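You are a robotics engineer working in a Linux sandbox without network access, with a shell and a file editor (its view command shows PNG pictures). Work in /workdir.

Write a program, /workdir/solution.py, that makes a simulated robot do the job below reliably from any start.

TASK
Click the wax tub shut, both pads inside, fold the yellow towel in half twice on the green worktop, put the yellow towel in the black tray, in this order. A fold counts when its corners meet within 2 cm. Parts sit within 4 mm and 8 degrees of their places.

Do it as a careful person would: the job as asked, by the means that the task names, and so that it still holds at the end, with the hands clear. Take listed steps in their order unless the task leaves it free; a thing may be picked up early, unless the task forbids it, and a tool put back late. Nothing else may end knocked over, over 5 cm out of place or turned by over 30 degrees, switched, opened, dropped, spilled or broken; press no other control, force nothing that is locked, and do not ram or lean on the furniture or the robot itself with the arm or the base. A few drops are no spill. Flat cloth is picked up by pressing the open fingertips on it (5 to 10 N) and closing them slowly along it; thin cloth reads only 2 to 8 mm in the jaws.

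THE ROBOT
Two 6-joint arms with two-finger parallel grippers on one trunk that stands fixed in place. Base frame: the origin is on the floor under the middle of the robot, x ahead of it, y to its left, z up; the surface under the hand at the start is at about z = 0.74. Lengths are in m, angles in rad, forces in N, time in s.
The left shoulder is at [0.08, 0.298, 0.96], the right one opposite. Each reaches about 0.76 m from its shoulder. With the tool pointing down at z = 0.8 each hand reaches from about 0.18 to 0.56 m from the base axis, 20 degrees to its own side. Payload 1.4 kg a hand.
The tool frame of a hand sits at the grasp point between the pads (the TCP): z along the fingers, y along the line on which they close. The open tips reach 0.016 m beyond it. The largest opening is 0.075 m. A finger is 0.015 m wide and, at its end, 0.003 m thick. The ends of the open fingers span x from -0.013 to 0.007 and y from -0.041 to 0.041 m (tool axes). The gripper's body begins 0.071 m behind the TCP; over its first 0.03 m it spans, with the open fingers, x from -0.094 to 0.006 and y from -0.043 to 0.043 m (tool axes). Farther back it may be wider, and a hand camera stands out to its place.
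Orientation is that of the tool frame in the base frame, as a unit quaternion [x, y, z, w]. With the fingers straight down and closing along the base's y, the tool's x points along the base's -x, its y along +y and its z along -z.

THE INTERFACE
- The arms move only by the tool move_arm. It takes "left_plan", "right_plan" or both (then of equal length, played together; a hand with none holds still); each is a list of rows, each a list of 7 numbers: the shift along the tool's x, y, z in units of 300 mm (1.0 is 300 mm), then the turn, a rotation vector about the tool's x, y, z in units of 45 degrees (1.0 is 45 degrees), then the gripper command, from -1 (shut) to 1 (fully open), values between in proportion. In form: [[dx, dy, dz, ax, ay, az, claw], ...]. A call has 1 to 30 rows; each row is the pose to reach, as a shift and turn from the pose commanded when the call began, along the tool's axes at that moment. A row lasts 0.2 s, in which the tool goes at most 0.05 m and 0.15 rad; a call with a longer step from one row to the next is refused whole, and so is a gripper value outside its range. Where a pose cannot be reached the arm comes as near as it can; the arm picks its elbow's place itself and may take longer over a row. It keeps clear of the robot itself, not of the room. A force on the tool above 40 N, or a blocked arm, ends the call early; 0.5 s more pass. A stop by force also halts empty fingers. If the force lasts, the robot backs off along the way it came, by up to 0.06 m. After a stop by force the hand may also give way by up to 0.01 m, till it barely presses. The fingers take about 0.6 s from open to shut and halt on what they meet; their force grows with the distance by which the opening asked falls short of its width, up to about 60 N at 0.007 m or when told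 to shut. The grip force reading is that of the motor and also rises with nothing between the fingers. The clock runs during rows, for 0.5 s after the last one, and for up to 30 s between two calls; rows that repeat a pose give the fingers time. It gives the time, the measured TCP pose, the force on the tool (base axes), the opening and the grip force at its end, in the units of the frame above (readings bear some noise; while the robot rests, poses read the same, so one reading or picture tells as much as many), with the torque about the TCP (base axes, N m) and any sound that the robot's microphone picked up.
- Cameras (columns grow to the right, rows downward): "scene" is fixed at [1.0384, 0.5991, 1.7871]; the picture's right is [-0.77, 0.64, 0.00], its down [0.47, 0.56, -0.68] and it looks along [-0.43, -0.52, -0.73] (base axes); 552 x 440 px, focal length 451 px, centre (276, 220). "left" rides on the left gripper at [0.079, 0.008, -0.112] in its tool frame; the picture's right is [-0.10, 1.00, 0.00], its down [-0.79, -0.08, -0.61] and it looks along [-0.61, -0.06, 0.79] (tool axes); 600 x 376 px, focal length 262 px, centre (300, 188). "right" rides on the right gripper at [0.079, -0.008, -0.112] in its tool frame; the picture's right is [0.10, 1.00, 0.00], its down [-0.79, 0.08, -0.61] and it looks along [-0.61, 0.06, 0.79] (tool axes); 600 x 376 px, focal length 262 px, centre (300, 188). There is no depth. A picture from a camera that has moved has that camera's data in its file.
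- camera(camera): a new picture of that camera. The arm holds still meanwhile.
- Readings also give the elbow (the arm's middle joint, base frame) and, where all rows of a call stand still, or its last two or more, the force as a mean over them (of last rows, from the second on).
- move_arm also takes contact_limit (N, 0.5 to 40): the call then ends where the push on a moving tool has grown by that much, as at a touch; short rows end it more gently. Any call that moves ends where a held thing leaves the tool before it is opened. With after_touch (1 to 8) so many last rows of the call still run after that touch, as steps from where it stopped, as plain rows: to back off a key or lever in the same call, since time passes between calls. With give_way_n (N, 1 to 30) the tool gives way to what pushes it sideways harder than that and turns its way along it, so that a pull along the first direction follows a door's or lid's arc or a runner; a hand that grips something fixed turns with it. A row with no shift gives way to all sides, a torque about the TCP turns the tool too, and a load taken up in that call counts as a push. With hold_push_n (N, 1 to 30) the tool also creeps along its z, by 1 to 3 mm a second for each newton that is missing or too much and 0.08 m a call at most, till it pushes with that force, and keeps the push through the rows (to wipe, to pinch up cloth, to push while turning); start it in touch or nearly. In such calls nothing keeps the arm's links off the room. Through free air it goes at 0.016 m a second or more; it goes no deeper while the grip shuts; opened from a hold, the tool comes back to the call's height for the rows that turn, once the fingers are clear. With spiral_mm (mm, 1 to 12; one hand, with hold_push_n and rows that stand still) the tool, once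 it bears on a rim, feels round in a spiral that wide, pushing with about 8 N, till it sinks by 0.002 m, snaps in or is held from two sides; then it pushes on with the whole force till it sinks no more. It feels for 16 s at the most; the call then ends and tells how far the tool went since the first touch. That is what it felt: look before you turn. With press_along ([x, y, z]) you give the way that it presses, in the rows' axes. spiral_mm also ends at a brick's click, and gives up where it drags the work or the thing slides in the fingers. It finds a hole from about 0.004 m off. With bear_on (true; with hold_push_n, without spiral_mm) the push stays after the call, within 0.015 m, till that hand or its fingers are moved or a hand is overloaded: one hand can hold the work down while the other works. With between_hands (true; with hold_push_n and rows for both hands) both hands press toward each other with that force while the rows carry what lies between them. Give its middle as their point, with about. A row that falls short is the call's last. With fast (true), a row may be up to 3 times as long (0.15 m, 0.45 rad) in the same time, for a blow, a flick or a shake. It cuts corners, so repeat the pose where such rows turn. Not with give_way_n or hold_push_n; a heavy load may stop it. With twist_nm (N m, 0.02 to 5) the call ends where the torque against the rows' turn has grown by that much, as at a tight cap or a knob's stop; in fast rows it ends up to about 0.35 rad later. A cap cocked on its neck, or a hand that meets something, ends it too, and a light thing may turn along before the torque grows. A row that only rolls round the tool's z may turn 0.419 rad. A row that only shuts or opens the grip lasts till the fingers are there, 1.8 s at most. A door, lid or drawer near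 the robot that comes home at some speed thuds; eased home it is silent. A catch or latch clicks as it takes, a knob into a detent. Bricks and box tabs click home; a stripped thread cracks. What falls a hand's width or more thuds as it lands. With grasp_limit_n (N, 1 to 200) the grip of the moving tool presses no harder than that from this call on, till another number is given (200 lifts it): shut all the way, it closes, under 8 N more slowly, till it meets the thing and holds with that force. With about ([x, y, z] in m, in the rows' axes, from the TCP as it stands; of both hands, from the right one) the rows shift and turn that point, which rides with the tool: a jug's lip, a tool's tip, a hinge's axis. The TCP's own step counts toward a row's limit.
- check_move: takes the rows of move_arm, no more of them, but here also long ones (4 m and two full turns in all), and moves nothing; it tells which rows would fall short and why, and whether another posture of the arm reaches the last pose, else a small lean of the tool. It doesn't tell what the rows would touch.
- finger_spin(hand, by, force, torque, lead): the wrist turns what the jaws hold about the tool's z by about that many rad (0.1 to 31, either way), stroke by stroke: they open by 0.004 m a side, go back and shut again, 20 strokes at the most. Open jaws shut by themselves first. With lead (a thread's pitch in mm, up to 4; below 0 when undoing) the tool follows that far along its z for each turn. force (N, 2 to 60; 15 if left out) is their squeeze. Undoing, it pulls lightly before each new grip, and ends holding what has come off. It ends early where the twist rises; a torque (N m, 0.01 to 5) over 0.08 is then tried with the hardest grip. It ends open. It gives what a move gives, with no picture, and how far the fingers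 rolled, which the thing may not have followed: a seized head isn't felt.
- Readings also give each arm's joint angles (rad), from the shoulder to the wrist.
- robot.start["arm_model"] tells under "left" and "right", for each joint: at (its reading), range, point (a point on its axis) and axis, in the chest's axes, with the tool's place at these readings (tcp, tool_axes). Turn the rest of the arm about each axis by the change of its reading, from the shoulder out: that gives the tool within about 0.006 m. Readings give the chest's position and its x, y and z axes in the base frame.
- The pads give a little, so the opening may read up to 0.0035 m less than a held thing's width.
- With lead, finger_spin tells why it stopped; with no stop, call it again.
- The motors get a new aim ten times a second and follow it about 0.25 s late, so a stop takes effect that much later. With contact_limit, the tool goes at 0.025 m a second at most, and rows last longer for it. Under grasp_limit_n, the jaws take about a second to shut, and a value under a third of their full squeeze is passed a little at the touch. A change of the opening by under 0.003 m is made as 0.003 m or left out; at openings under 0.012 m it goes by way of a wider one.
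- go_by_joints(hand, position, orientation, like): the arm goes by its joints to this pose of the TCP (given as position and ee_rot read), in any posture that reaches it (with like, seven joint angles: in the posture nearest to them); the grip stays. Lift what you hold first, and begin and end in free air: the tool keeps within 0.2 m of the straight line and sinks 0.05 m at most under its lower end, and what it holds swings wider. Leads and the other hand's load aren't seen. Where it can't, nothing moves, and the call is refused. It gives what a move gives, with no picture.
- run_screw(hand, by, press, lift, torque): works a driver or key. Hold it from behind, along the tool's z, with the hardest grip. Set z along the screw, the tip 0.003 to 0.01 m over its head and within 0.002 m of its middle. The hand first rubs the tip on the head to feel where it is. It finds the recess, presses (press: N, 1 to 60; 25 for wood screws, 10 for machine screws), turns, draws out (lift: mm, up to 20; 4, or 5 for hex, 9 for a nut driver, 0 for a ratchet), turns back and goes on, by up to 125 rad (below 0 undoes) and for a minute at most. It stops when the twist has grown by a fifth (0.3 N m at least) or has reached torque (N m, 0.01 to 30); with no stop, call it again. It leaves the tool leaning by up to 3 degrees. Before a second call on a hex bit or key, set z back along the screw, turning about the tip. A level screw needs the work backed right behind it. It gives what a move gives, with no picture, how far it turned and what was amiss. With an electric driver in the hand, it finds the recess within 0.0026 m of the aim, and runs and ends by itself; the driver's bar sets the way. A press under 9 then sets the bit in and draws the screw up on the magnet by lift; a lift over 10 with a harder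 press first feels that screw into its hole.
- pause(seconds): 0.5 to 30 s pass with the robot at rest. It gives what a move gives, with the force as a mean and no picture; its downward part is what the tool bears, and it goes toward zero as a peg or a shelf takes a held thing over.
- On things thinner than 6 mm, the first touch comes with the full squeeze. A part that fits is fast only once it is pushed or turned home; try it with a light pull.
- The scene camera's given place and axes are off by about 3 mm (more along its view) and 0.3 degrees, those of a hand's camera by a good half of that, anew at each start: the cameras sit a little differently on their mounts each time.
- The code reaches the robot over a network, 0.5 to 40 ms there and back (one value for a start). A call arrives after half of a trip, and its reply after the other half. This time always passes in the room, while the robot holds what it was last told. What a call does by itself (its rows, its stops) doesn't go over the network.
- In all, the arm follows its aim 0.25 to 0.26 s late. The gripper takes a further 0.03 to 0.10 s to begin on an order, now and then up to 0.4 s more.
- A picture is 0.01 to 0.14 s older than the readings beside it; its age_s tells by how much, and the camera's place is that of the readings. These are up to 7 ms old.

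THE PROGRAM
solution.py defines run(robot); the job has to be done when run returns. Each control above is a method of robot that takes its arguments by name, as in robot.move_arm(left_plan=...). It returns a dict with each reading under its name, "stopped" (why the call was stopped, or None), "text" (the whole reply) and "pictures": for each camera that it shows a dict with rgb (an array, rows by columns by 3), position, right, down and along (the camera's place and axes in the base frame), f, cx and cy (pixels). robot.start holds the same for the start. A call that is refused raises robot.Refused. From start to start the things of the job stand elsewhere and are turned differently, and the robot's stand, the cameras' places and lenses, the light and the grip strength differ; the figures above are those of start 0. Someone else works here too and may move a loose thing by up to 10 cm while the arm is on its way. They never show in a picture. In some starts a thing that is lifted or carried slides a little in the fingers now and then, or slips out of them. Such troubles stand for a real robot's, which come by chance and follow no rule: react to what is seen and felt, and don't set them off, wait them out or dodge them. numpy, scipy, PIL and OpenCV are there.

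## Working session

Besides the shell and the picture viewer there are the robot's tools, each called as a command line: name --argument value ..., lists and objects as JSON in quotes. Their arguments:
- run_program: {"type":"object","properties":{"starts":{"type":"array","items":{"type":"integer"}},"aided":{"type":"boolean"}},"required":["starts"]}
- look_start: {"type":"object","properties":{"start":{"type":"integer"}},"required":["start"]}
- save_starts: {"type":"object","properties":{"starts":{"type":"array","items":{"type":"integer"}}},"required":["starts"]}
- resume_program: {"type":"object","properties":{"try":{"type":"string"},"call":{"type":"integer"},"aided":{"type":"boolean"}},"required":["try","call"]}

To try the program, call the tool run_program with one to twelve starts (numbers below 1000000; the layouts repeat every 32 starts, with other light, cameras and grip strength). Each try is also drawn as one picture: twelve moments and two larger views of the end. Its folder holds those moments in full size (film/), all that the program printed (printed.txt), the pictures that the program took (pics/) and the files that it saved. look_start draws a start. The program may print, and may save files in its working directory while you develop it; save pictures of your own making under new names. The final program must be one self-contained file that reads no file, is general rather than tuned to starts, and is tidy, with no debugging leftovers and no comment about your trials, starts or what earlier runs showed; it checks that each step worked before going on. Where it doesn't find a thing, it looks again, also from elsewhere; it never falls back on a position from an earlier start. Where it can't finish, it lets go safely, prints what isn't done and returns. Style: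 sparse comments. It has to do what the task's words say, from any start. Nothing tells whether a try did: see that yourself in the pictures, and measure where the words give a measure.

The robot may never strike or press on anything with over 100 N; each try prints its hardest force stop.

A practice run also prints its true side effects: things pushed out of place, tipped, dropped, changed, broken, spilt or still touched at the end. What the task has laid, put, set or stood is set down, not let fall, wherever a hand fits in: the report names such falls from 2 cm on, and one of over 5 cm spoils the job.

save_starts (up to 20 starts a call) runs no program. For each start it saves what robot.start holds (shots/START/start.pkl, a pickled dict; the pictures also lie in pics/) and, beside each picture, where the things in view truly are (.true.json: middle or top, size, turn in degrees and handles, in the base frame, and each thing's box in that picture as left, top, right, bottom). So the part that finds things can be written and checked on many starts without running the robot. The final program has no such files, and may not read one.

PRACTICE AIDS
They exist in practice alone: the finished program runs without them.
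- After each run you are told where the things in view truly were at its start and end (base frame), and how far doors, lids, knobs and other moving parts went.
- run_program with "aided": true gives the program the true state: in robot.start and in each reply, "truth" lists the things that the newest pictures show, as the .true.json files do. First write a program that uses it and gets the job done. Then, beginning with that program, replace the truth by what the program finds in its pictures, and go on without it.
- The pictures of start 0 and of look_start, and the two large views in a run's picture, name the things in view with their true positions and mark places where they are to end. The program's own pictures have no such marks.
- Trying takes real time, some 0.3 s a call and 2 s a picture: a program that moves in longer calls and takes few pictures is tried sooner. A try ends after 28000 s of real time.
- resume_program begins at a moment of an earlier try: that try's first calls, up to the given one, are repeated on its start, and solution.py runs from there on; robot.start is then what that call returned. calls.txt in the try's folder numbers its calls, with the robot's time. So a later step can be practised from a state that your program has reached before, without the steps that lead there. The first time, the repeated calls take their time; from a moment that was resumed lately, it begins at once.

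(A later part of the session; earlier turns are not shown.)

```bash
cd /workdir && cat src/c_tub.py
```

```text
def hand_points(opening):
    """A rough shell of the fingers, the gripper's body and the camera, from the fingertips in tool axes."""
    points = [(x, side * (opening / 2 + y), -0.076 * t)
              for t in np.linspace(0, 1, 8) for side in (-1, 1)
              for x, y in ((0.008 - 0.016 * t, 0.0), (-0.012 - 0.06 * t, 0.0), (-0.03 * t, 0.004 + 0.036 * t))]
    points += [(x, y, -0.087) for x in (-0.096, -0.06, -0.03, 0.004) for y in (-0.06, -0.03, 0, 0.03, 0.06)]
    points += [(0.077 + x, y, -0.128 + z) for x in (-0.02, 0.02) for y in (-0.025, 0, 0.025) for z in (-0.02, 0.02)]
    return np.array(points)


def clearance(p, R, opening, things):
    """The least distance between the hand and round things, given as (kind, foot)."""
    points = p + hand_points(opening) @ R.T
    least = 1.0
    for kind, foot in things:
        radius, _, top = SHAPES[kind][0]
        across = np.linalg.norm(points[:, :2] - foot[:2], axis=1) - radius - 0.002
        least = min(least, np.maximum(across, points[:, 2] - foot[2] - top - 0.004).min())
    return least


def lookout(p, R, tilt):
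    """Where a hand has to be for its camera to see a place past what it carries."""
    return at(p, CARRY) + np.cross(R[:, 1], UP) * np.clip(0.03 - 0.09 * tilt, 0, 0.04)


def hides(view, tub, foot):
    """Whether a place is seen within the tub's outline, as its label and contents are."""
    u, v = view.pixel(foot + UP * 0.008).round().astype(int)
    mask = silhouette(view, "tub", tub)
    return 0 <= v < mask.shape[0] and 0 <= u < mask.shape[1] and bool(mask[v, u])


class Tub:
    """The left hand puts the pads into the tub and presses the lid on."""

    TILTS = np.radians([0, 5, -5, 10, -10, 15, -15, 20, -20, 25, -25, 30, 35, 40, 45, 48])

    def __init__(self, rig):
        self.rig, self.arm = rig, rig.left
        self.things = []
        self.tilt = 0.0
        self.level, self.pads = TABLE, 0
        self.carried = None

    def others(self, foot):
        return [(kind, other) for kind, other in self.things if norm(other[:2] - foot[:2]) > 0.02]

    def known(self, kind):
        return [foot for name, foot in self.things if name == kind]

    def note(self, view, kinds=KINDS):
        """Updates the list of things by a view; what it should show but doesn't is struck off."""
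        for kind in kinds:
            feet = find_round(view, kind, self.level if view.arm else TABLE)
            if kind != "tub":
                feet = [foot for foot in feet if not any(hides(view, tub, foot) for tub in self.known("tub"))]
            for foot in self.known(kind):
                gone = view.bare(silhouette(view, kind, foot)) > 0.6
                if not gone and all(norm(foot - new) > 0.035 for new in feet):
                    feet.append(foot)
            self.things = [item for item in self.things if item[0] != kind]
            self.things += [(kind, foot) for foot in feet[:2 if kind == "pad" else 1]]

    def look(self, arm=None):
        view = self.rig.look(arm)
        self.note(view, [kind for kind in KINDS[::-1] if not (self.carried and self.carried[0] == kind)])
        return view

    def posture(self, p, tilts):
        """The cost, tilt and orientation of the best way to hold the hand at p and above it: upright, clear and unstretched."""
        options, arm, others = [], self.arm, self.others(p)
        above = at(p, max(CARRY, p[2] + 0.04))
        for turn in np.radians([0, 20, -20, 40, -40, 60, -60, 80, -80, 100, -100]):
            for tilt in tilts:
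                R = facing(arm.bearing(p) + turn, tilt)
                room = min(clearance(p, R, OPEN, others), 0.015)
                if room > -0.004 and (p - 0.13 * R[:, 2])[0] > 0.23:
                    cost = 0.002 * abs(turn) + 0.0005 * norm(rotvec(arm.R.T @ R)) + 0.02 * abs(tilt) - room
                    options.append((cost, tilt, R, False))
        while options:
            options.sort(key=lambda option: -option[0])
            cost, tilt, R, rated = options.pop()
            if not rated:
                bend = arm.bend(above, R)
                least = min(bend, arm.bend(lookout(p, R, tilt), R)) if p[2] > TABLE + RIM / 2 else bend
                options += [(cost + 0.035 * max(0.95 - least, 0), tilt, R, True)] if bend else []
            elif self.rig.allows(arm, [(above, R), (p, R)]):
                return cost, tilt, R
        return None

    def travel(self, p, R, **options):
        arm = self.arm
        high = max(CARRY, p[2])
        path = [(at(arm.p, high), arm.R)] if arm.p[2] < high - 0.015 else []
        if norm(rotvec(arm.R.T @ R)) > 2.3:
            # The short way round might lead past the wrist's stop.
            midway = at(arm.p + p + 0.3 * (arm.base - p), 2 * high) / 2
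            path.append((midway, facing(arm.bearing(midway), self.tilt)))
        return self.rig.move({arm: path + [(at(p, high), R)] + ([(p, R)] if p[2] < high else [])}, **options)

    def nearest(self, kind, p):
        """The nearest thing of a kind; if none is known, it is sought from several places."""
        for place in (None, (0.3, 0.3), (0.42, 0.15), (0.38, 0.48), (0.26, 0.1), (0.26, 0.5), (0.47, 0.3)):
            if self.known(kind):
                return min(self.known(kind), key=lambda foot: norm(foot[:2] - p[:2]))
            if place:
                self.travel(at(place, 0.95), facing(self.arm.bearing(place), 0.3 * (place[0] > 0.35)))
                self.look(self.arm)
            self.look()
        raise Trouble(f"the {kind} can't be found")

    def hover(self, kind, foot, tilts):
        """Goes above a thing, following it if it is moved. Returns its foot, the hand's orientation and the view."""
        rig, arm = self.rig, self.arm
        for _ in range(8):
            top = foot + UP * RIM * (kind == "tub")
            best = self.posture(top, tilts) or (not self.carried and self.posture(top, self.TILTS))
            if not best:
                raise Again(f"the {kind} is out of reach")
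            _, self.tilt, R = best
            p = at(foot, CARRY)
            if self.carried:
                beyond = lookout(p, R, self.tilt)
                p = next((q for q in (beyond, (p + beyond) / 2) if rig.allows(arm, [(q, R)])), p)
            self.travel(p, R, opening=arm.opening if self.carried else OPEN)
            view = self.look(arm)
            if self.carried:
                self.held(view)
            now, share = fit_round(view, kind, foot, height=1e-4 if self.carried else 0.004, reach=14)
            if share > 0.25 and norm(now[:2] - foot[:2]) < 0.012:
                return now, R, view
            debug('hover', kind, mm(foot), mm(now), round(share, 2))
            if share < 0.5:
                self.look()
                now = at(self.nearest(kind, foot), foot[2])
            foot = now
        raise Again(f"the {kind} isn't where it was seen")

    def held(self, view, least=0.62):
        """Where the carried thing's foot lies; it may have slid in the jaws."""
        arm = self.arm
        kind, offset, frame = self.carried
        if abs(arm.width - 2 * SHAPES[kind][0][0]) < 0.005:
            for reach in (4, 14):
                foot, share = fit_round(view, kind, arm.p + arm.R @ offset, arm.R @ frame, 0.004, reach, close=True)
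                debug('held', kind, mm(foot), round(share, 2), mm(arm.R.T @ (foot - arm.p)), true_foot(self.rig, kind, foot))
                if share > least:
                    self.carried = (kind, arm.R.T @ (foot - arm.p), frame)
                    return foot
        raise Again(f"the {kind} has slipped")

    def pick(self, kind, foot, tilts):
        """Feels for the worktop round a thing, rises a little and takes it."""
        rig, arm = self.rig, self.arm
        foot, R, _ = self.hover(kind, foot, tilts)
        # A tilted finger's lowest corner lies beside its middle.
        lowest = UP * 0.005 * abs(np.sin(self.tilt))
        for height, step, slack in ((0.036, 0.03, 0.02), (0.026, 0.004, 0.005)):
            if clearance(foot, R, OPEN, self.others(foot)) < -0.006:
                raise Again("something is in the way")
            rig.move({arm: [(foot + UP * height + lowest, R)]}, step=step)
            now, share = fit_round(self.look(arm), kind, foot, height=0.004, reach=12)
            debug('pick', kind, mm(foot), mm(now), round(share, 2), true_foot(rig, kind, now), 'tilt', self.tilt)
            if share < 0.3 or norm(now[:2] - foot[:2]) > slack:
                raise Again(f"the {kind} has moved")
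            foot = now
        rig.move({arm: [(foot - UP * 0.004 + lowest, R)]}, step=0.006)
        floor = arm.p[2] - lowest[2]
        show(rig, 'floor %.1f' % mm(floor - foot[2]))
        if floor > foot[2] + 0.012:
            raise Again("a finger has landed on something")
        floor = min(floor, foot[2] + 0.007)
        grasp = at(foot, floor + GRIP_HEIGHT[kind]) + lowest * (kind == "lid")
        rig.move({arm: [(grasp, R)]}, step=0.004)
        rig.settle({arm: grasp}, across=0.002, height=0.0018)
        show(rig, 'settled %s' % mm(arm.p - grasp))
        self.carried = (kind, arm.R.T @ (at(foot, foot[2]) - arm.p), arm.R.T)
        rig.grip([arm], 0.0, grasp_limit_n=SQUEEZE[kind])
        self.things = self.others(foot)
        rig.move({arm: [(arm.p + UP * 0.025, R)]}, step=0.012)
        self.held(rig.look(arm))

    def let_go(self, opening=OPEN):
        arm = self.arm
        self.rig.grip([arm], opening, rows=1)
        self.carried = None
        if arm.p[2] < CARRY:
            self.rig.move({arm: [(at(arm.p, max(CARRY, arm.p[2] + 0.03)), arm.R)]}, step=0.015)

    def set_down(self):
        """Puts what the hand still holds on a bare place that it can reach at any tilt."""
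        rig, arm = self.rig, self.arm
        if not self.carried or arm.width < 0.01 or rig.snapped:
            return self.let_go()
        scene = self.look()
        green = scene.mask("green")
        ring = np.array([way(a) * r for a in np.arange(12) * np.pi / 6 for r in (0.015, 0.045)])
        places = [np.array([x, y, self.level]) for x in np.arange(0.3, 0.53, 0.025) for y in np.arange(0.1, 0.56, 0.025)]
        for place in sorted(places, key=lambda p: norm(p[:2] - (0.38, 0.33))):
            u, v = np.clip(scene.pixel(place + ring).round().astype(int), 0, np.array(green.shape[::-1]) - 1).T
            if green[v, u].all() and all(norm(place - foot) > 0.085 for _, foot in self.things):
                best = self.posture(place, [self.tilt])
                if best and not self.travel(place + UP * 0.03, best[2]):
                    low = place - UP * (best[2] @ self.carried[1])[2]
                    rig.move({arm: [(low - UP * 0.002, best[2])]}, step=0.006)
                    if arm.p[2] < low[2] + 0.013:
                        self.things.append((self.carried[0], place))
                        return self.let_go()
        raise Trouble("there is no bare place to set a thing down")

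    def fetch(self, kind):
        """Takes a thing at a tilt that also suits the tub; if there is none, it is moved to a better place first."""
        mouth = self.nearest("tub", self.arm.p) + UP * RIM
        foot = self.nearest(kind, mouth)
        options = []
        for tilt in self.TILTS[(np.abs(self.TILTS - self.tilt) < np.radians(16)) & (self.TILTS >= min(self.tilt, -0.1))]:
            both = [self.posture(p, [tilt]) for p in (foot, mouth)]
            if all(both):
                options.append((both[0][0] + both[1][0], tilt))
        if options:
            return self.pick(kind, foot, [min(options)[1]])
        self.pick(kind, foot, self.TILTS)
        raise Again(f"the {kind} needs another grip")

    def inspect(self):
        """Looks at the tub with the empty hand and presses down what isn't home. Returns how many of its three parts are."""
        rig, arm = self.rig, self.arm
        for pressed in range(4):
            tub, R, view = self.hover("tub", self.nearest("tub", arm.p), self.TILTS)
            lid, share = fit_round(view, "lid", at(tub, self.level + LID_SEAT), height=0.004, reach=12, close=True)
            lidded = self.pads == 2 and share > 0.6
            debug('shut', mm(lid - at(tub, self.level)), round(share, 2), true_foot(self.rig, 'lid', tub))
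            if lidded and (rig.snapped or pressed) and abs(lid[2] - self.level - LID_SEAT) < 0.006:
                return 3
            if not lidded:
                if self.pads:
                    # Pads near the rim blur its outline, so its height is taken from before.
                    tub = fit_round(view, "tub", at(tub, self.level))[0]
                tub, share = fit_round(view, "mouth", tub, height=0.001 if self.pads else 0.004, reach=5)
                top, fit = filling(view, tub)
                debug('inspect', mm(tub), round(share, 2), true_foot(rig, 'tub', tub), mm(top), round(fit, 2), [t['foot_top_z'] + [t['tilt']] for t in truth(rig, 'wax pad')])
                if share > 0.5 and fit > 0.85 and (pressed or top < 0.053 or (share > 0.7 and top < 0.068)):
                    self.level = tub[2] if share > 0.85 else self.level
                    self.pads = int(top > 0.03) + int(top > 0.053)
                    return self.pads
            top = at(lid if lidded else tub, self.level + RIM)
            rig.move({arm: [(top + UP * 0.025, R)]}, opening=0.0, hold=3)
            rig.move({arm: [(top - UP * 0.008 * (not lidded), R)]}, step=0.006)
            if lidded:
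                self.press()
            self.let_go(0.0)
        raise Trouble("something is stuck in the tub's mouth")

    def enter(self, depth):
        """Lowers the carried thing onto the tub, to a depth below the rim. Returns how deep it has got."""
        rig, arm = self.rig, self.arm
        for _ in range(5):
            tub, R, view = self.hover("tub", at(self.nearest("tub", arm.p), self.level), [self.tilt])
            mouth, share = fit_round(view, "mouth", tub, height=0.002, reach=6)
            mouth = mouth if share > 0.4 else tub
            tub = fit_round(view, "tub", mouth, reach=4)[0]
            debug('align', mm(tub), mm(mouth), round(share, 2), true_foot(rig, 'tub', tub), 'tilt', self.tilt)
            mouth = mouth + UP * (RIM + 0.001)
            above = mouth + UP * 0.016 - R @ self.carried[1]
            rig.move({arm: [(above + UP * 0.008, R), (above, R)]}, step=0.012)
            view = rig.look(arm)
            self.held(view)
            now, share = fit_round(view, "tub", tub, reach=6)
            debug('align2', mm(now), round(share, 2), true_foot(rig, 'tub', tub))
            if share > 0.2 and norm(now - tub) < (0.009 if share > 0.28 else 0.004):
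                mouth += now - tub
                break
            if view.bare(silhouette(view, "tub", tub)) < 0.03:
                break
            self.look(arm)
        else:
            raise Again("the tub keeps moving")
        rig.settle({arm: mouth + UP * 0.006 - arm.R @ self.carried[1]}, across=0.003, height=0.0025)
        for _ in range(2):
            # The shoulder alone does the lowering, on an arc that is aimed at the mouth.
            arc = arm.fk(arm.q)[2][:3, 1]
            gap = (arm.p + arm.R @ self.carried[1] - mouth)[2]
            rig.settle({arm: mouth + arc * gap / arc[2] - arm.R @ self.carried[1]}, across=0.0006, height=0.01, tries=4)
        rig.creep({arm: arm.motor + np.eye(6)[1] * ((gap + 0.003) / -arc[2] + arm.lag(arm.q))})
        rig.settle({arm: mouth - UP * depth - arm.R @ self.carried[1]}, across=0.002, height=0.002, tries=3)
        show(rig, 'entered')
        # The rim now hides part of its outline.
        return (mouth - self.held(rig.look(arm), 0.42))[2]

    def insert_pad(self):
        for _ in range(3):
            if self.enter(0.006) > 0.0015:
                return self.let_go(0.056)
        raise Again("the pad doesn't go in")

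    def press(self):
        """Presses harder and harder till the lid snaps."""
        rig, arm = self.rig, self.arm
        for force in (8, 14, 20, 26, 32):
            if not rig.snapped:
                rig.play({arm: [(rig.bearing_on(arm, -force * UP), 0.0)] * 2})
                show(rig, 'press %d' % force)
        rig.play({arm: [(arm.motor, 0.0)] * 2})

    def cap(self):
        for least in (0.0075, 0.0075, 0.005):
            if self.enter(0.01) > least:
                self.press()
            if self.rig.snapped:
                return self.let_go()
        raise Again("the lid doesn't snap on")

    def close(self, views):
        for view in views:
            if view.arm is not self.rig.right:
                self.note(view, KINDS[::-1])
        why = ""
        for _ in range(14):
            try:
                parts = self.inspect()
                if parts == 3:
                    return
                self.rig.snapped = False
                if parts < 2:
                    self.fetch("pad")
                    self.insert_pad()
                else:
                    self.fetch("lid")
                    self.cap()
            except Again as again:
                why = str(again)
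                debug('AGAIN', why)
                self.set_down()
                self.look()
        raise Trouble(why)
```

```bash
cd /workdir && cat dev/t36.py && python3 dev/t36.py 2>&1 | tail -60; cat src/f_lid.py
```

```text
import sys,glob,re,numpy as np
num=lambda s: np.array(s.split(),float)
rows=[]
for d in sorted(sum([glob.glob('/workdir/runs/%s_*'%a) for a in sys.argv[1].split(',')],[])):
    try: L=open(d+'/debug.txt').read().split('\n')
    except: continue
    for i,l in enumerate(L):
        if ' entered ' in l:
            h=[x for x in L[i+1:i+4] if ' held lid' in x]
            if not h: continue
            al=[x for x in L[:i] if ' align ' in x][-1]; a2=[x for x in L[:i] if ' align2 ' in x][-1]
            m=re.findall(r'\[(.*?)\]',al); mouth=num(m[1])[2]+65
            hm=re.findall(r'\[(.*?)\]',h[-1]); F=num(re.findall(r'F \[(.*?)\]',l)[0])
            true=num(hm[2]) if len(hm)>2 else np.full(3,np.nan); tt=re.findall(r'TRUE \[(.*?)\]',a2); tt=num(tt[0]) if tt else np.full(3,np.nan)
            nxt=L[i+1:i+14]; k=[j for j,x in enumerate(nxt) if ' align ' in x or ' shut ' in x or 'AGAIN' in x]; nxt=nxt[:k[0]] if k else nxt
            rows.append((mouth-num(hm[0])[2],d[14:],805-true[2],mouth-805,np.linalg.norm(true[:2]-tt[:2]),F[2],re.findall(r'tilt (\S+)',h[-1]),re.findall(r'press (\d+)',' '.join(nxt))[-1:],'snap' in ' '.join(nxt)))
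rows.sort()
print(len(rows),'depth mean/sd',np.mean([r[0] for r in rows]).round(1),np.std([r[0] for r in rows]).round(1))
for r in rows[:int(sys.argv[2])]: print('%5.1f %-14s true %5.1f mouthz %4.1f off %4.1f Fz %5.1f'%r[:6],*r[6:])
print('not snapped:'); 
for r in rows[int(sys.argv[2]):]:
    if not r[8]: print('%5.1f %-14s true %5.1f mouthz %4.1f off %4.1f Fz %5.1f'%r[:6],*r[6:])
Traceback (most recent call last):
  File "/workdir/dev/t36.py", line 4, in <module>
    for d in sorted(sum([glob.glob('/workdir/runs/%s_*'%a) for a in sys.argv[1].split(',')],[])):
                                                                    ~~~~~~~~^^^
IndexError: list index out of range

OFF = [np.zeros(3)]
_settle = Rig.settle
def settle(self, goals, **k): return _settle(self, {a: g + OFF[0] for a, g in goals.items()}, **k)
Rig.settle = settle
def state(rig, tag):
    rig.look(rig.left); T = list(rig.truth); rig.look(); T += list(rig.truth)
    g = lambda n: next(('%s t%s' % (mm([*t['centre'][:2], t['foot_top_z'][0]]), t['tilt']) for t in T if t['name'] == n), '?')
    debug('STATE', tag, 'tub', g('wax tub'), 'lid', g('tub lid'), 'tip', mm(rig.left.p), 'snap' * rig.snapped)
def back_off(rig, arm):
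    arc = arm.fk(arm.q)[2][:3, 1]
    rig.creep({arm: arm.motor - np.eye(6)[1] * (0.016 / -arc[2] + arm.lag(arm.q))})
def run(robot):
    robot = Counted(robot); rig = Rig(robot); k = which(robot); rng = np.random.default_rng(k)
    tub = Tub(rig); arm = rig.left
    cap = tub.cap
    def trial():
        for n in range(3):
            a = rng.uniform(0, 6.28); OFF[0] = way(a) * 0.0028 * (n != 2)
            try: depth = tub.enter(0.01)
            finally: OFF[0] = np.zeros(3)
            state(rig, 'entered %d depth %.1f' % (n, depth * 1000))
            if rig.snapped: raise Trouble('snapped')
            if (k + trial.count) % 2:
                back_off(rig, arm); state(rig, 'slow')
            tub.hover('tub', at(tub.nearest('tub', arm.p), tub.level), [tub.tilt]); state(rig, 'away')
        trial.count += 1
        raise Again('next') if trial.count < 2 else Trouble('done')
    trial.count = 0
    tub.cap = trial
    try: tub.close(survey(rig))
    except (Trouble, Again) as e: print(e)
```

```bash
cd /workdir && cat src/a_core.py
```

```text
"""Put two wax pads in their tub, click its lid shut, fold the towel twice and lay it in the tray."""
from contextlib import suppress
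from itertools import product

import cv2
import numpy as np
from scipy.optimize import least_squares
from scipy.spatial.transform import Rotation

TABLE = 0.74
CLOTH = TABLE + 0.004
UP = np.array([0.0, 0.0, 1.0])
OPEN = 0.075
TIP = np.array([0.002, 0.0, 0.016])
JOINTS = [0, 1, 3, 4, 5, 6]
# Per joint: the lag that friction causes, the play in the gears (rad) and the stiffness (N m / rad).
LAG = np.array([0.006, 0.022, 0.015, 0.011, 0.007, 0.009])
PLAY = np.array([0.0033, 0.0017, 0.0004, 0.0008, 0.0016, 0.0019])
STIFF = np.array([80.0, 80.0, 80.0, 40.0, 10.0, 10.0])
CARRY = TABLE + 0.105
RIM, LID_SEAT = 0.064, 0.052
TRAY, TRAY_RIM = 0.26, 0.04
GRIP_HEIGHT = {"pad": 0.007, "lid": 0.0045}
SQUEEZE = {"pad": 25, "lid": 45}
# By layers of cloth: what the jaws have to read at the first grip, the second and so on.
LEAST_WIDTHS = {1: (0.0018, 0.0018, 0.0014), 2: (0.005, 0.005, 0.004), 4: (0.0127, 0.0124, 0.012, 0.011, 0.0096, 0.0077)}
# Grips on the folded towel: how far before the middle of its fold, how much is taken in, and the hand's tilt.
STACK_GRIPS = [(0.028, 0.058, 0.26), (0.028, 0.068, 0.2), (0.016, 0.058, 0.26), (0.04, 0.064, 0.22)]
# Round things as cylinders: radius, bottom, top.
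SHAPES = {
    "pad": [(0.0225, 0.001, 0.016)],
    "lid": [(0.030, 0.0, 0.015)],
    "tub": [(0.027, 0.0, 0.064), (0.029, 0.049, 0.051)],
    "mouth": [(0.0247, RIM, RIM)],
}
KINDS = ("pad", "lid", "tub")


class Trouble(Exception):
    """The job can't be finished."""


    """A step failed and is worth another try."""


def rot(v):
    return Rotation.from_rotvec(v).as_matrix()


def rotvec(R):
    return Rotation.from_matrix(R).as_rotvec()


def norm(v):
    return float(np.linalg.norm(v))


def unit(v):
    return np.asarray(v, float) / max(norm(v), 1e-9)


def at(p, z):
    return np.array([p[0], p[1], z], float)


def heading(v):
    return float(np.arctan2(v[1], v[0]))


def way(angle):
    return np.array([np.cos(angle), np.sin(angle), 0.0])


def facing(yaw, tilt=0.0, toward=None):
    """Fingers down, the camera looking along yaw; the fingers lean by tilt toward a heading."""
    lean = np.cross(way(yaw if toward is None else toward), UP)
    return rot(lean * tilt) @ rot(UP * yaw) @ np.diag([-1.0, 1.0, -1.0])


class Arm:
    """Kinematics of one arm; offsets and shift take the motors' readings to the hand's true pose."""

    def __init__(self, name, start):
        model = start["arm_model"][name]
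        chest = np.array(start["chest position"])
        self.name = name
        self.side = 1 if name == "left" else -1
        self.zero = np.array(model["at"])[JOINTS]
        self.low, self.high = np.array(model["range"])[JOINTS].T
        self.low[2] = 0.38
        self.points = np.array(model["point"])[JOINTS] + chest
        self.axes = np.array([unit(model["axis"][j]) for j in JOINTS])
        self.tcp = np.array(model["tcp"]) + chest
        self.frame = Rotation.from_matrix(np.array(model["tool_axes"]).T).as_matrix()
        self.base = at(self.points[0], 0)
        self.offsets, self.shift = np.zeros(6), np.zeros(3)
        self.opening = OPEN
        self.q = self.zero
        self.update(start)
        self.sent, self.adrift = self.motor, False

    def update(self, reply):
        q = np.array(reply[self.name + "_joint angles"])[JOINTS]
        p, _, J = self.chain(q)
        self.motor = q + np.linalg.pinv(J[:3]) @ (reply[self.name + "_position"] - p)
        self.q = np.clip(self.q, self.motor - PLAY, self.motor + PLAY)
        self.width, self.squeeze = reply[self.name + "_grip_width"], reply[self.name + "_grip_force"]
        self.force = np.array(reply.get(self.name + "_mean force", reply[self.name + "_contact_force"]))

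    @property
    def p(self):
        return self.fk(self.q)[0]

    @property
    def R(self):
        return self.fk(self.q)[1]

    def chain(self, q):
        """The TCP's pose as the robot reckons it, and its Jacobian."""
        R, t = np.eye(3), np.zeros(3)
        points, axes = np.zeros((6, 3)), np.zeros((6, 3))
        for i, turn in enumerate(rot(self.axes * (q - self.zero)[:, None])):
            points[i], axes[i] = R @ self.points[i] + t, R @ self.axes[i]
            t = t + R @ (self.points[i] - turn @ self.points[i])
            R = R @ turn
        p = R @ self.tcp + t
        return p, R @ self.frame, np.vstack([np.cross(axes, p - points).T, axes.T])

    def fk(self, q):
        """The true pose of the point between the fingertips, and its Jacobian."""
        p, R, J = self.chain(q + self.offsets)
        J[:3] += np.cross(J[3:].T, R @ TIP).T
        return p + R @ TIP + self.shift, R, J

    def ik(self, p, R, q):
        weight = np.array([1, 1, 1, 0.3, 0.3, 0.3])
        for _ in range(40):
            now_p, now_R, J = self.fk(q)
            error = np.r_[p - now_p, rotvec(R @ now_R.T)] * weight
            if norm(error) < 2e-5:
                break
            J = J * weight[:, None]
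            step = J.T @ np.linalg.solve(J @ J.T + 2e-5 * np.eye(6), error)
            stuck = np.where(step > 0, q >= self.high, q <= self.low)
            if stuck.any():
                step = np.linalg.lstsq(J * ~stuck, error, rcond=1e-3)[0]
            q = np.clip(q + step * min(1, 0.3 / max(np.abs(step).max(), 1e-9)), self.low, self.high)
        return q, norm(error)

    def bend(self, p, R, margin=0.08):
        """The elbow's angle at a pose; 0 if the pose is out of reach."""
        q, error = self.ik(p, R, np.array([-self.bearing(p), 0.7, 1.4, 0.8, 1.57, 0.0]))
        return q[2] * (error < 3e-4 and np.all(q > self.low + margin) and np.all(q < self.high - margin))

    def leaning(self, p, R, toward):
        """Leans an orientation toward a heading till the arm gets to p without stretching."""
        for tilt in np.radians(np.arange(0, 37, 4)):
            leant = rot(np.cross(way(toward), UP) * tilt) @ R
            if self.bend(p, leant) > 0.8:
                break
        return leant

    def lag(self, q):
        """How far each joint trails its command; the shoulder's friction grows with its load."""
        lag = LAG + PLAY
        lag[1] += 0.045 * (norm(self.chain(q)[0][:2] - self.base[:2]) - 0.4)
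        return lag

    def bearing(self, p):
        return heading(np.asarray(p)[:2] - self.base[:2])


class Rig:
    """Moves the soft arms; commands lead each joint by its friction lag."""

    def __init__(self, robot):
        self.robot = robot
        self.left, self.right = Arm("left", robot.start), Arm("right", robot.start)
        self.arms = (self.left, self.right)
        self.scene_fix = np.zeros(6)
        self.reply = robot.start
        self.snapped, self.rested = False, True

    def take(self, reply):
        self.reply, self.rested = reply, False
        self.snapped |= "snap" in str(reply.get("heard"))
        for arm in self.arms:
            arm.update(reply)

    def play(self, plans, **options):
        """plans: for each arm, rows of (joint angles, opening). Returns why it stopped early, if it did."""
        rows = {arm: [(arm.sent, arm.opening)] for arm in plans}
        for i in range(len(next(iter(plans.values())))):
            now = {arm: np.clip(plan[i][0], arm.low + 0.01, arm.high - 0.01) for arm, plan in plans.items()}
            ends = [(arm.chain(rows[arm][-1][0]), arm.chain(q)) for arm, q in now.items()]
            parts = 1 + int(max(max(norm(a[0] - b[0]) / 0.045, norm(rotvec(a[1].T @ b[1])) / 0.14) for a, b in ends))
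            for arm, q in now.items():
                rows[arm] += [(part, plans[arm][i][1]) for part in np.linspace(rows[arm][-1][0], q, parts + 1)[1:]]
        for first in range(1, len(next(iter(rows.values()))), 30):
            call = {}
            for arm in rows:
                p0, R0, _ = arm.chain(arm.sent)
                call[arm.name + "_plan"] = []
                for q, opening in rows[arm][first:first + 30]:
                    p, R, _ = arm.chain(q)
                    row = np.r_[R0.T @ (p - p0) / 0.3, rotvec(R0.T @ R) / (np.pi / 4), np.clip(2 * opening / OPEN - 1, -1, 1)]
                    call[arm.name + "_plan"].append(row.tolist())
            self.take(self.robot.move_arm(**call, **options))
            stop = self.reply["stopped"] or ("out of reach" if "out of reach" in self.reply["text"] else None)
            for arm in rows:
                arm.sent, arm.opening = rows[arm][first:first + 30][-1]
            if stop:
                for arm in rows:
                    arm.sent, arm.opening, arm.adrift = arm.motor, rows[arm][first][1], True
                return stop
        return None

    def anchor(self, arm):
        """Rows count from the last command, which is unknown once a call has ended early; this sets it anew."""
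        p, R, _ = arm.chain(arm.sent)
        with suppress(self.robot.Refused):
            self.take(self.robot.go_by_joints(hand=arm.name, position=p.tolist(), like=np.insert(arm.sent, 2, 0).tolist(),
                                              orientation=Rotation.from_matrix(R).as_quat().tolist()))
            arm.adrift = False
            debug('anchored', mm(arm.chain(arm.motor)[0] - p))

    def move(self, paths, step=0.03, hold=1, opening=None, **options):
        """paths: for each arm, the same number of (fingertip position, orientation) waypoints."""
        for arm in paths:
            if arm.adrift and arm.p[2] > TABLE + 0.085:
                self.anchor(arm)
        poses = {arm: [] for arm in paths}
        last = {arm: (arm.p, arm.R) for arm in paths}
        for i in range(len(next(iter(paths.values())))):
            turns = {arm: rotvec(last[arm][1].T @ paths[arm][i][1]) for arm in paths}
            parts = 1 + int(max(max(norm(paths[a][i][0] - last[a][0]) / step, norm(turns[a]) / min(0.13, 6 * step))
                                for a in paths))
            for arm in paths:
                p0, R0 = last[arm]
                for t in np.arange(1, parts + 1) / parts:
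                    poses[arm].append((p0 + (paths[arm][i][0] - p0) * t, R0 @ rot(turns[arm] * t)))
                last[arm] = paths[arm][i]
        plans = {}
        for arm in paths:
            q, reached, lead, plan = arm.q, arm.q, np.zeros(6), []
            for p, R in poses[arm]:
                q, error = arm.ik(p, R, q)
                if error > 0.02:
                    raise Again("a place is out of reach")
                moved = np.abs(q - reached) > 0.003
                lead = np.where(moved, np.sign(q - reached), lead)
                reached = np.where(moved, q, reached)
                plan.append((q + lead * arm.lag(q), arm.opening if opening is None else opening))
            plans[arm] = plan + plan[-1:] * hold
        return self.play(plans, **options)

    def creep(self, aims):
        """Eases the joints' commands over to these angles."""
        rows = 2 + int(max(np.max(np.abs(aim - arm.motor) - arm.lag(arm.q)) for arm, aim in aims.items()).clip(0) / 0.01)
        plans = {}
        for arm, aim in aims.items():
            taut = arm.motor + np.clip(aim - arm.motor, -0.7 * arm.lag(arm.q), 0.7 * arm.lag(arm.q))
            plans[arm] = [(q, arm.opening) for q in np.linspace(taut, aim, rows)]
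        return self.play(plans)

    def settle(self, goals, across=0.001, height=0.002, tries=6):
        """Creeps up on fingertip positions: the shoulder sets the height, the wrist the rest; the elbow is too jerky."""
        last = {arm: np.zeros(6) for arm in goals}
        for _ in range(tries):
            aims = {}
            for arm, goal in goals.items():
                p, _, J = arm.fk(arm.q)
                error, step = goal - p, np.zeros(6)
                if abs(error[2]) > height:
                    step[[1, 3, 4]] = np.linalg.lstsq(J[:3, [1, 3, 4]], error, rcond=0.02)[0]
                elif norm(error[:2]) > across:
                    step[3:5] = np.linalg.lstsq(J[:2, 3:5], error[:2], rcond=0.02)[0]
                step = np.clip(step, -0.08, 0.08) * (np.abs(step) > 0.002)
                if step.any():
                    fresh = arm.q + step + np.sign(step) * arm.lag(arm.q) * np.where(step * last[arm] < 0, 0.75, 0.9)
                    further = arm.sent + np.sign(step) * np.clip(np.abs(step), 0.0035, 0.012)
                    aims[arm] = np.where(step == 0, arm.motor, np.where(step * last[arm] > 0, further, fresh))
                last[arm] = step
            if not aims or self.creep(aims):
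                break

    def allows(self, arm, poses):
        """Whether the arm gets to these poses, one after another, clear of the robot itself."""
        if not all(arm.bend(p, R) for p, R in poses):
            return False
        if min((p - 0.13 * R[:, 2])[0] for p, R in poses) > 0.33:
            return True
        p0, R0, _ = arm.chain(arm.sent)
        q, rows = arm.q, []
        for p, R in poses:
            q = arm.ik(p - [0.01, 0, 0.012], R, q)[0]
            p, R, _ = arm.chain(q)
            rows.append(np.r_[R0.T @ (p - p0) / 0.3, rotvec(R0.T @ R) / (np.pi / 4), 1].tolist())
        return "fall short" not in self.robot.check_move(**{arm.name + "_plan": rows})["text"]

    def bearing_on(self, arm, force):
        """Joint commands that make the fingertips push with this force where they stand."""
        give = arm.fk(arm.q)[2][:3].T @ force / STIFF
        return arm.motor + give + np.clip(give, -LAG, LAG)

    def grip(self, arms, opening, rows=3, **options):
        return self.play({arm: [(arm.motor, w) for w in np.linspace(arm.opening, opening, rows + 1)[1:]] + [(arm.motor, opening)]
                          for arm in arms}, **options)

    def park(self, arms, opening=None):
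        """Takes the hands up and aside, out of the scene camera's way."""
        paths = {}
        for arm in arms:
            above = at(arm.p, max(arm.p[2], TABLE + 0.12))
            aside = np.array([0.29, arm.side * 0.38, 0.93])
            if norm(arm.p - aside) > 0.03:
                paths[arm] = [(above, arm.leaning(above, arm.R, arm.bearing(above))), (aside, facing(0))]
        if paths:
            self.move(paths, step=0.04, opening=opening)

    def slide(self, arm, p, R, shift, opening):
        """Presses the fingertips on a thing and slides it along the worktop."""
        self.move({arm: [(p + shift / 2 + UP * 0.07, R), (p + UP * 0.03, R)]}, opening=opening)
        self.move({arm: [(p, R), (p + shift, R)]}, step=0.006)
        self.move({arm: [(p + shift + UP * 0.07, R)]})

    def look(self, arm=None):
        if arm and not self.rested:
            # A hand comes to rest later than its readings do.
            self.take(self.robot.pause(seconds=0.7))
            self.rested = True
        name = arm.name if arm else "scene"
        return View(self.robot.camera(camera=name)["pictures"][name], arm, self.scene_fix)

    def seek(self, finder, name):
        """What finder makes of the scene camera's view or, failing that, of the hands' views from above."""
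        for arm, y in ((None, 0), (None, 0), (self.right, -0.35), (self.right, -0.1), (self.left, 0.1)):
            self.park(self.arms)
            if arm:
                self.move({arm: [(np.array([0.28, y, 0.98]), facing(0))]}, step=0.04)
            found = finder(self.look(arm))
            if found is not None:
                return found
        raise Trouble(f"the {name} can't be found")
```

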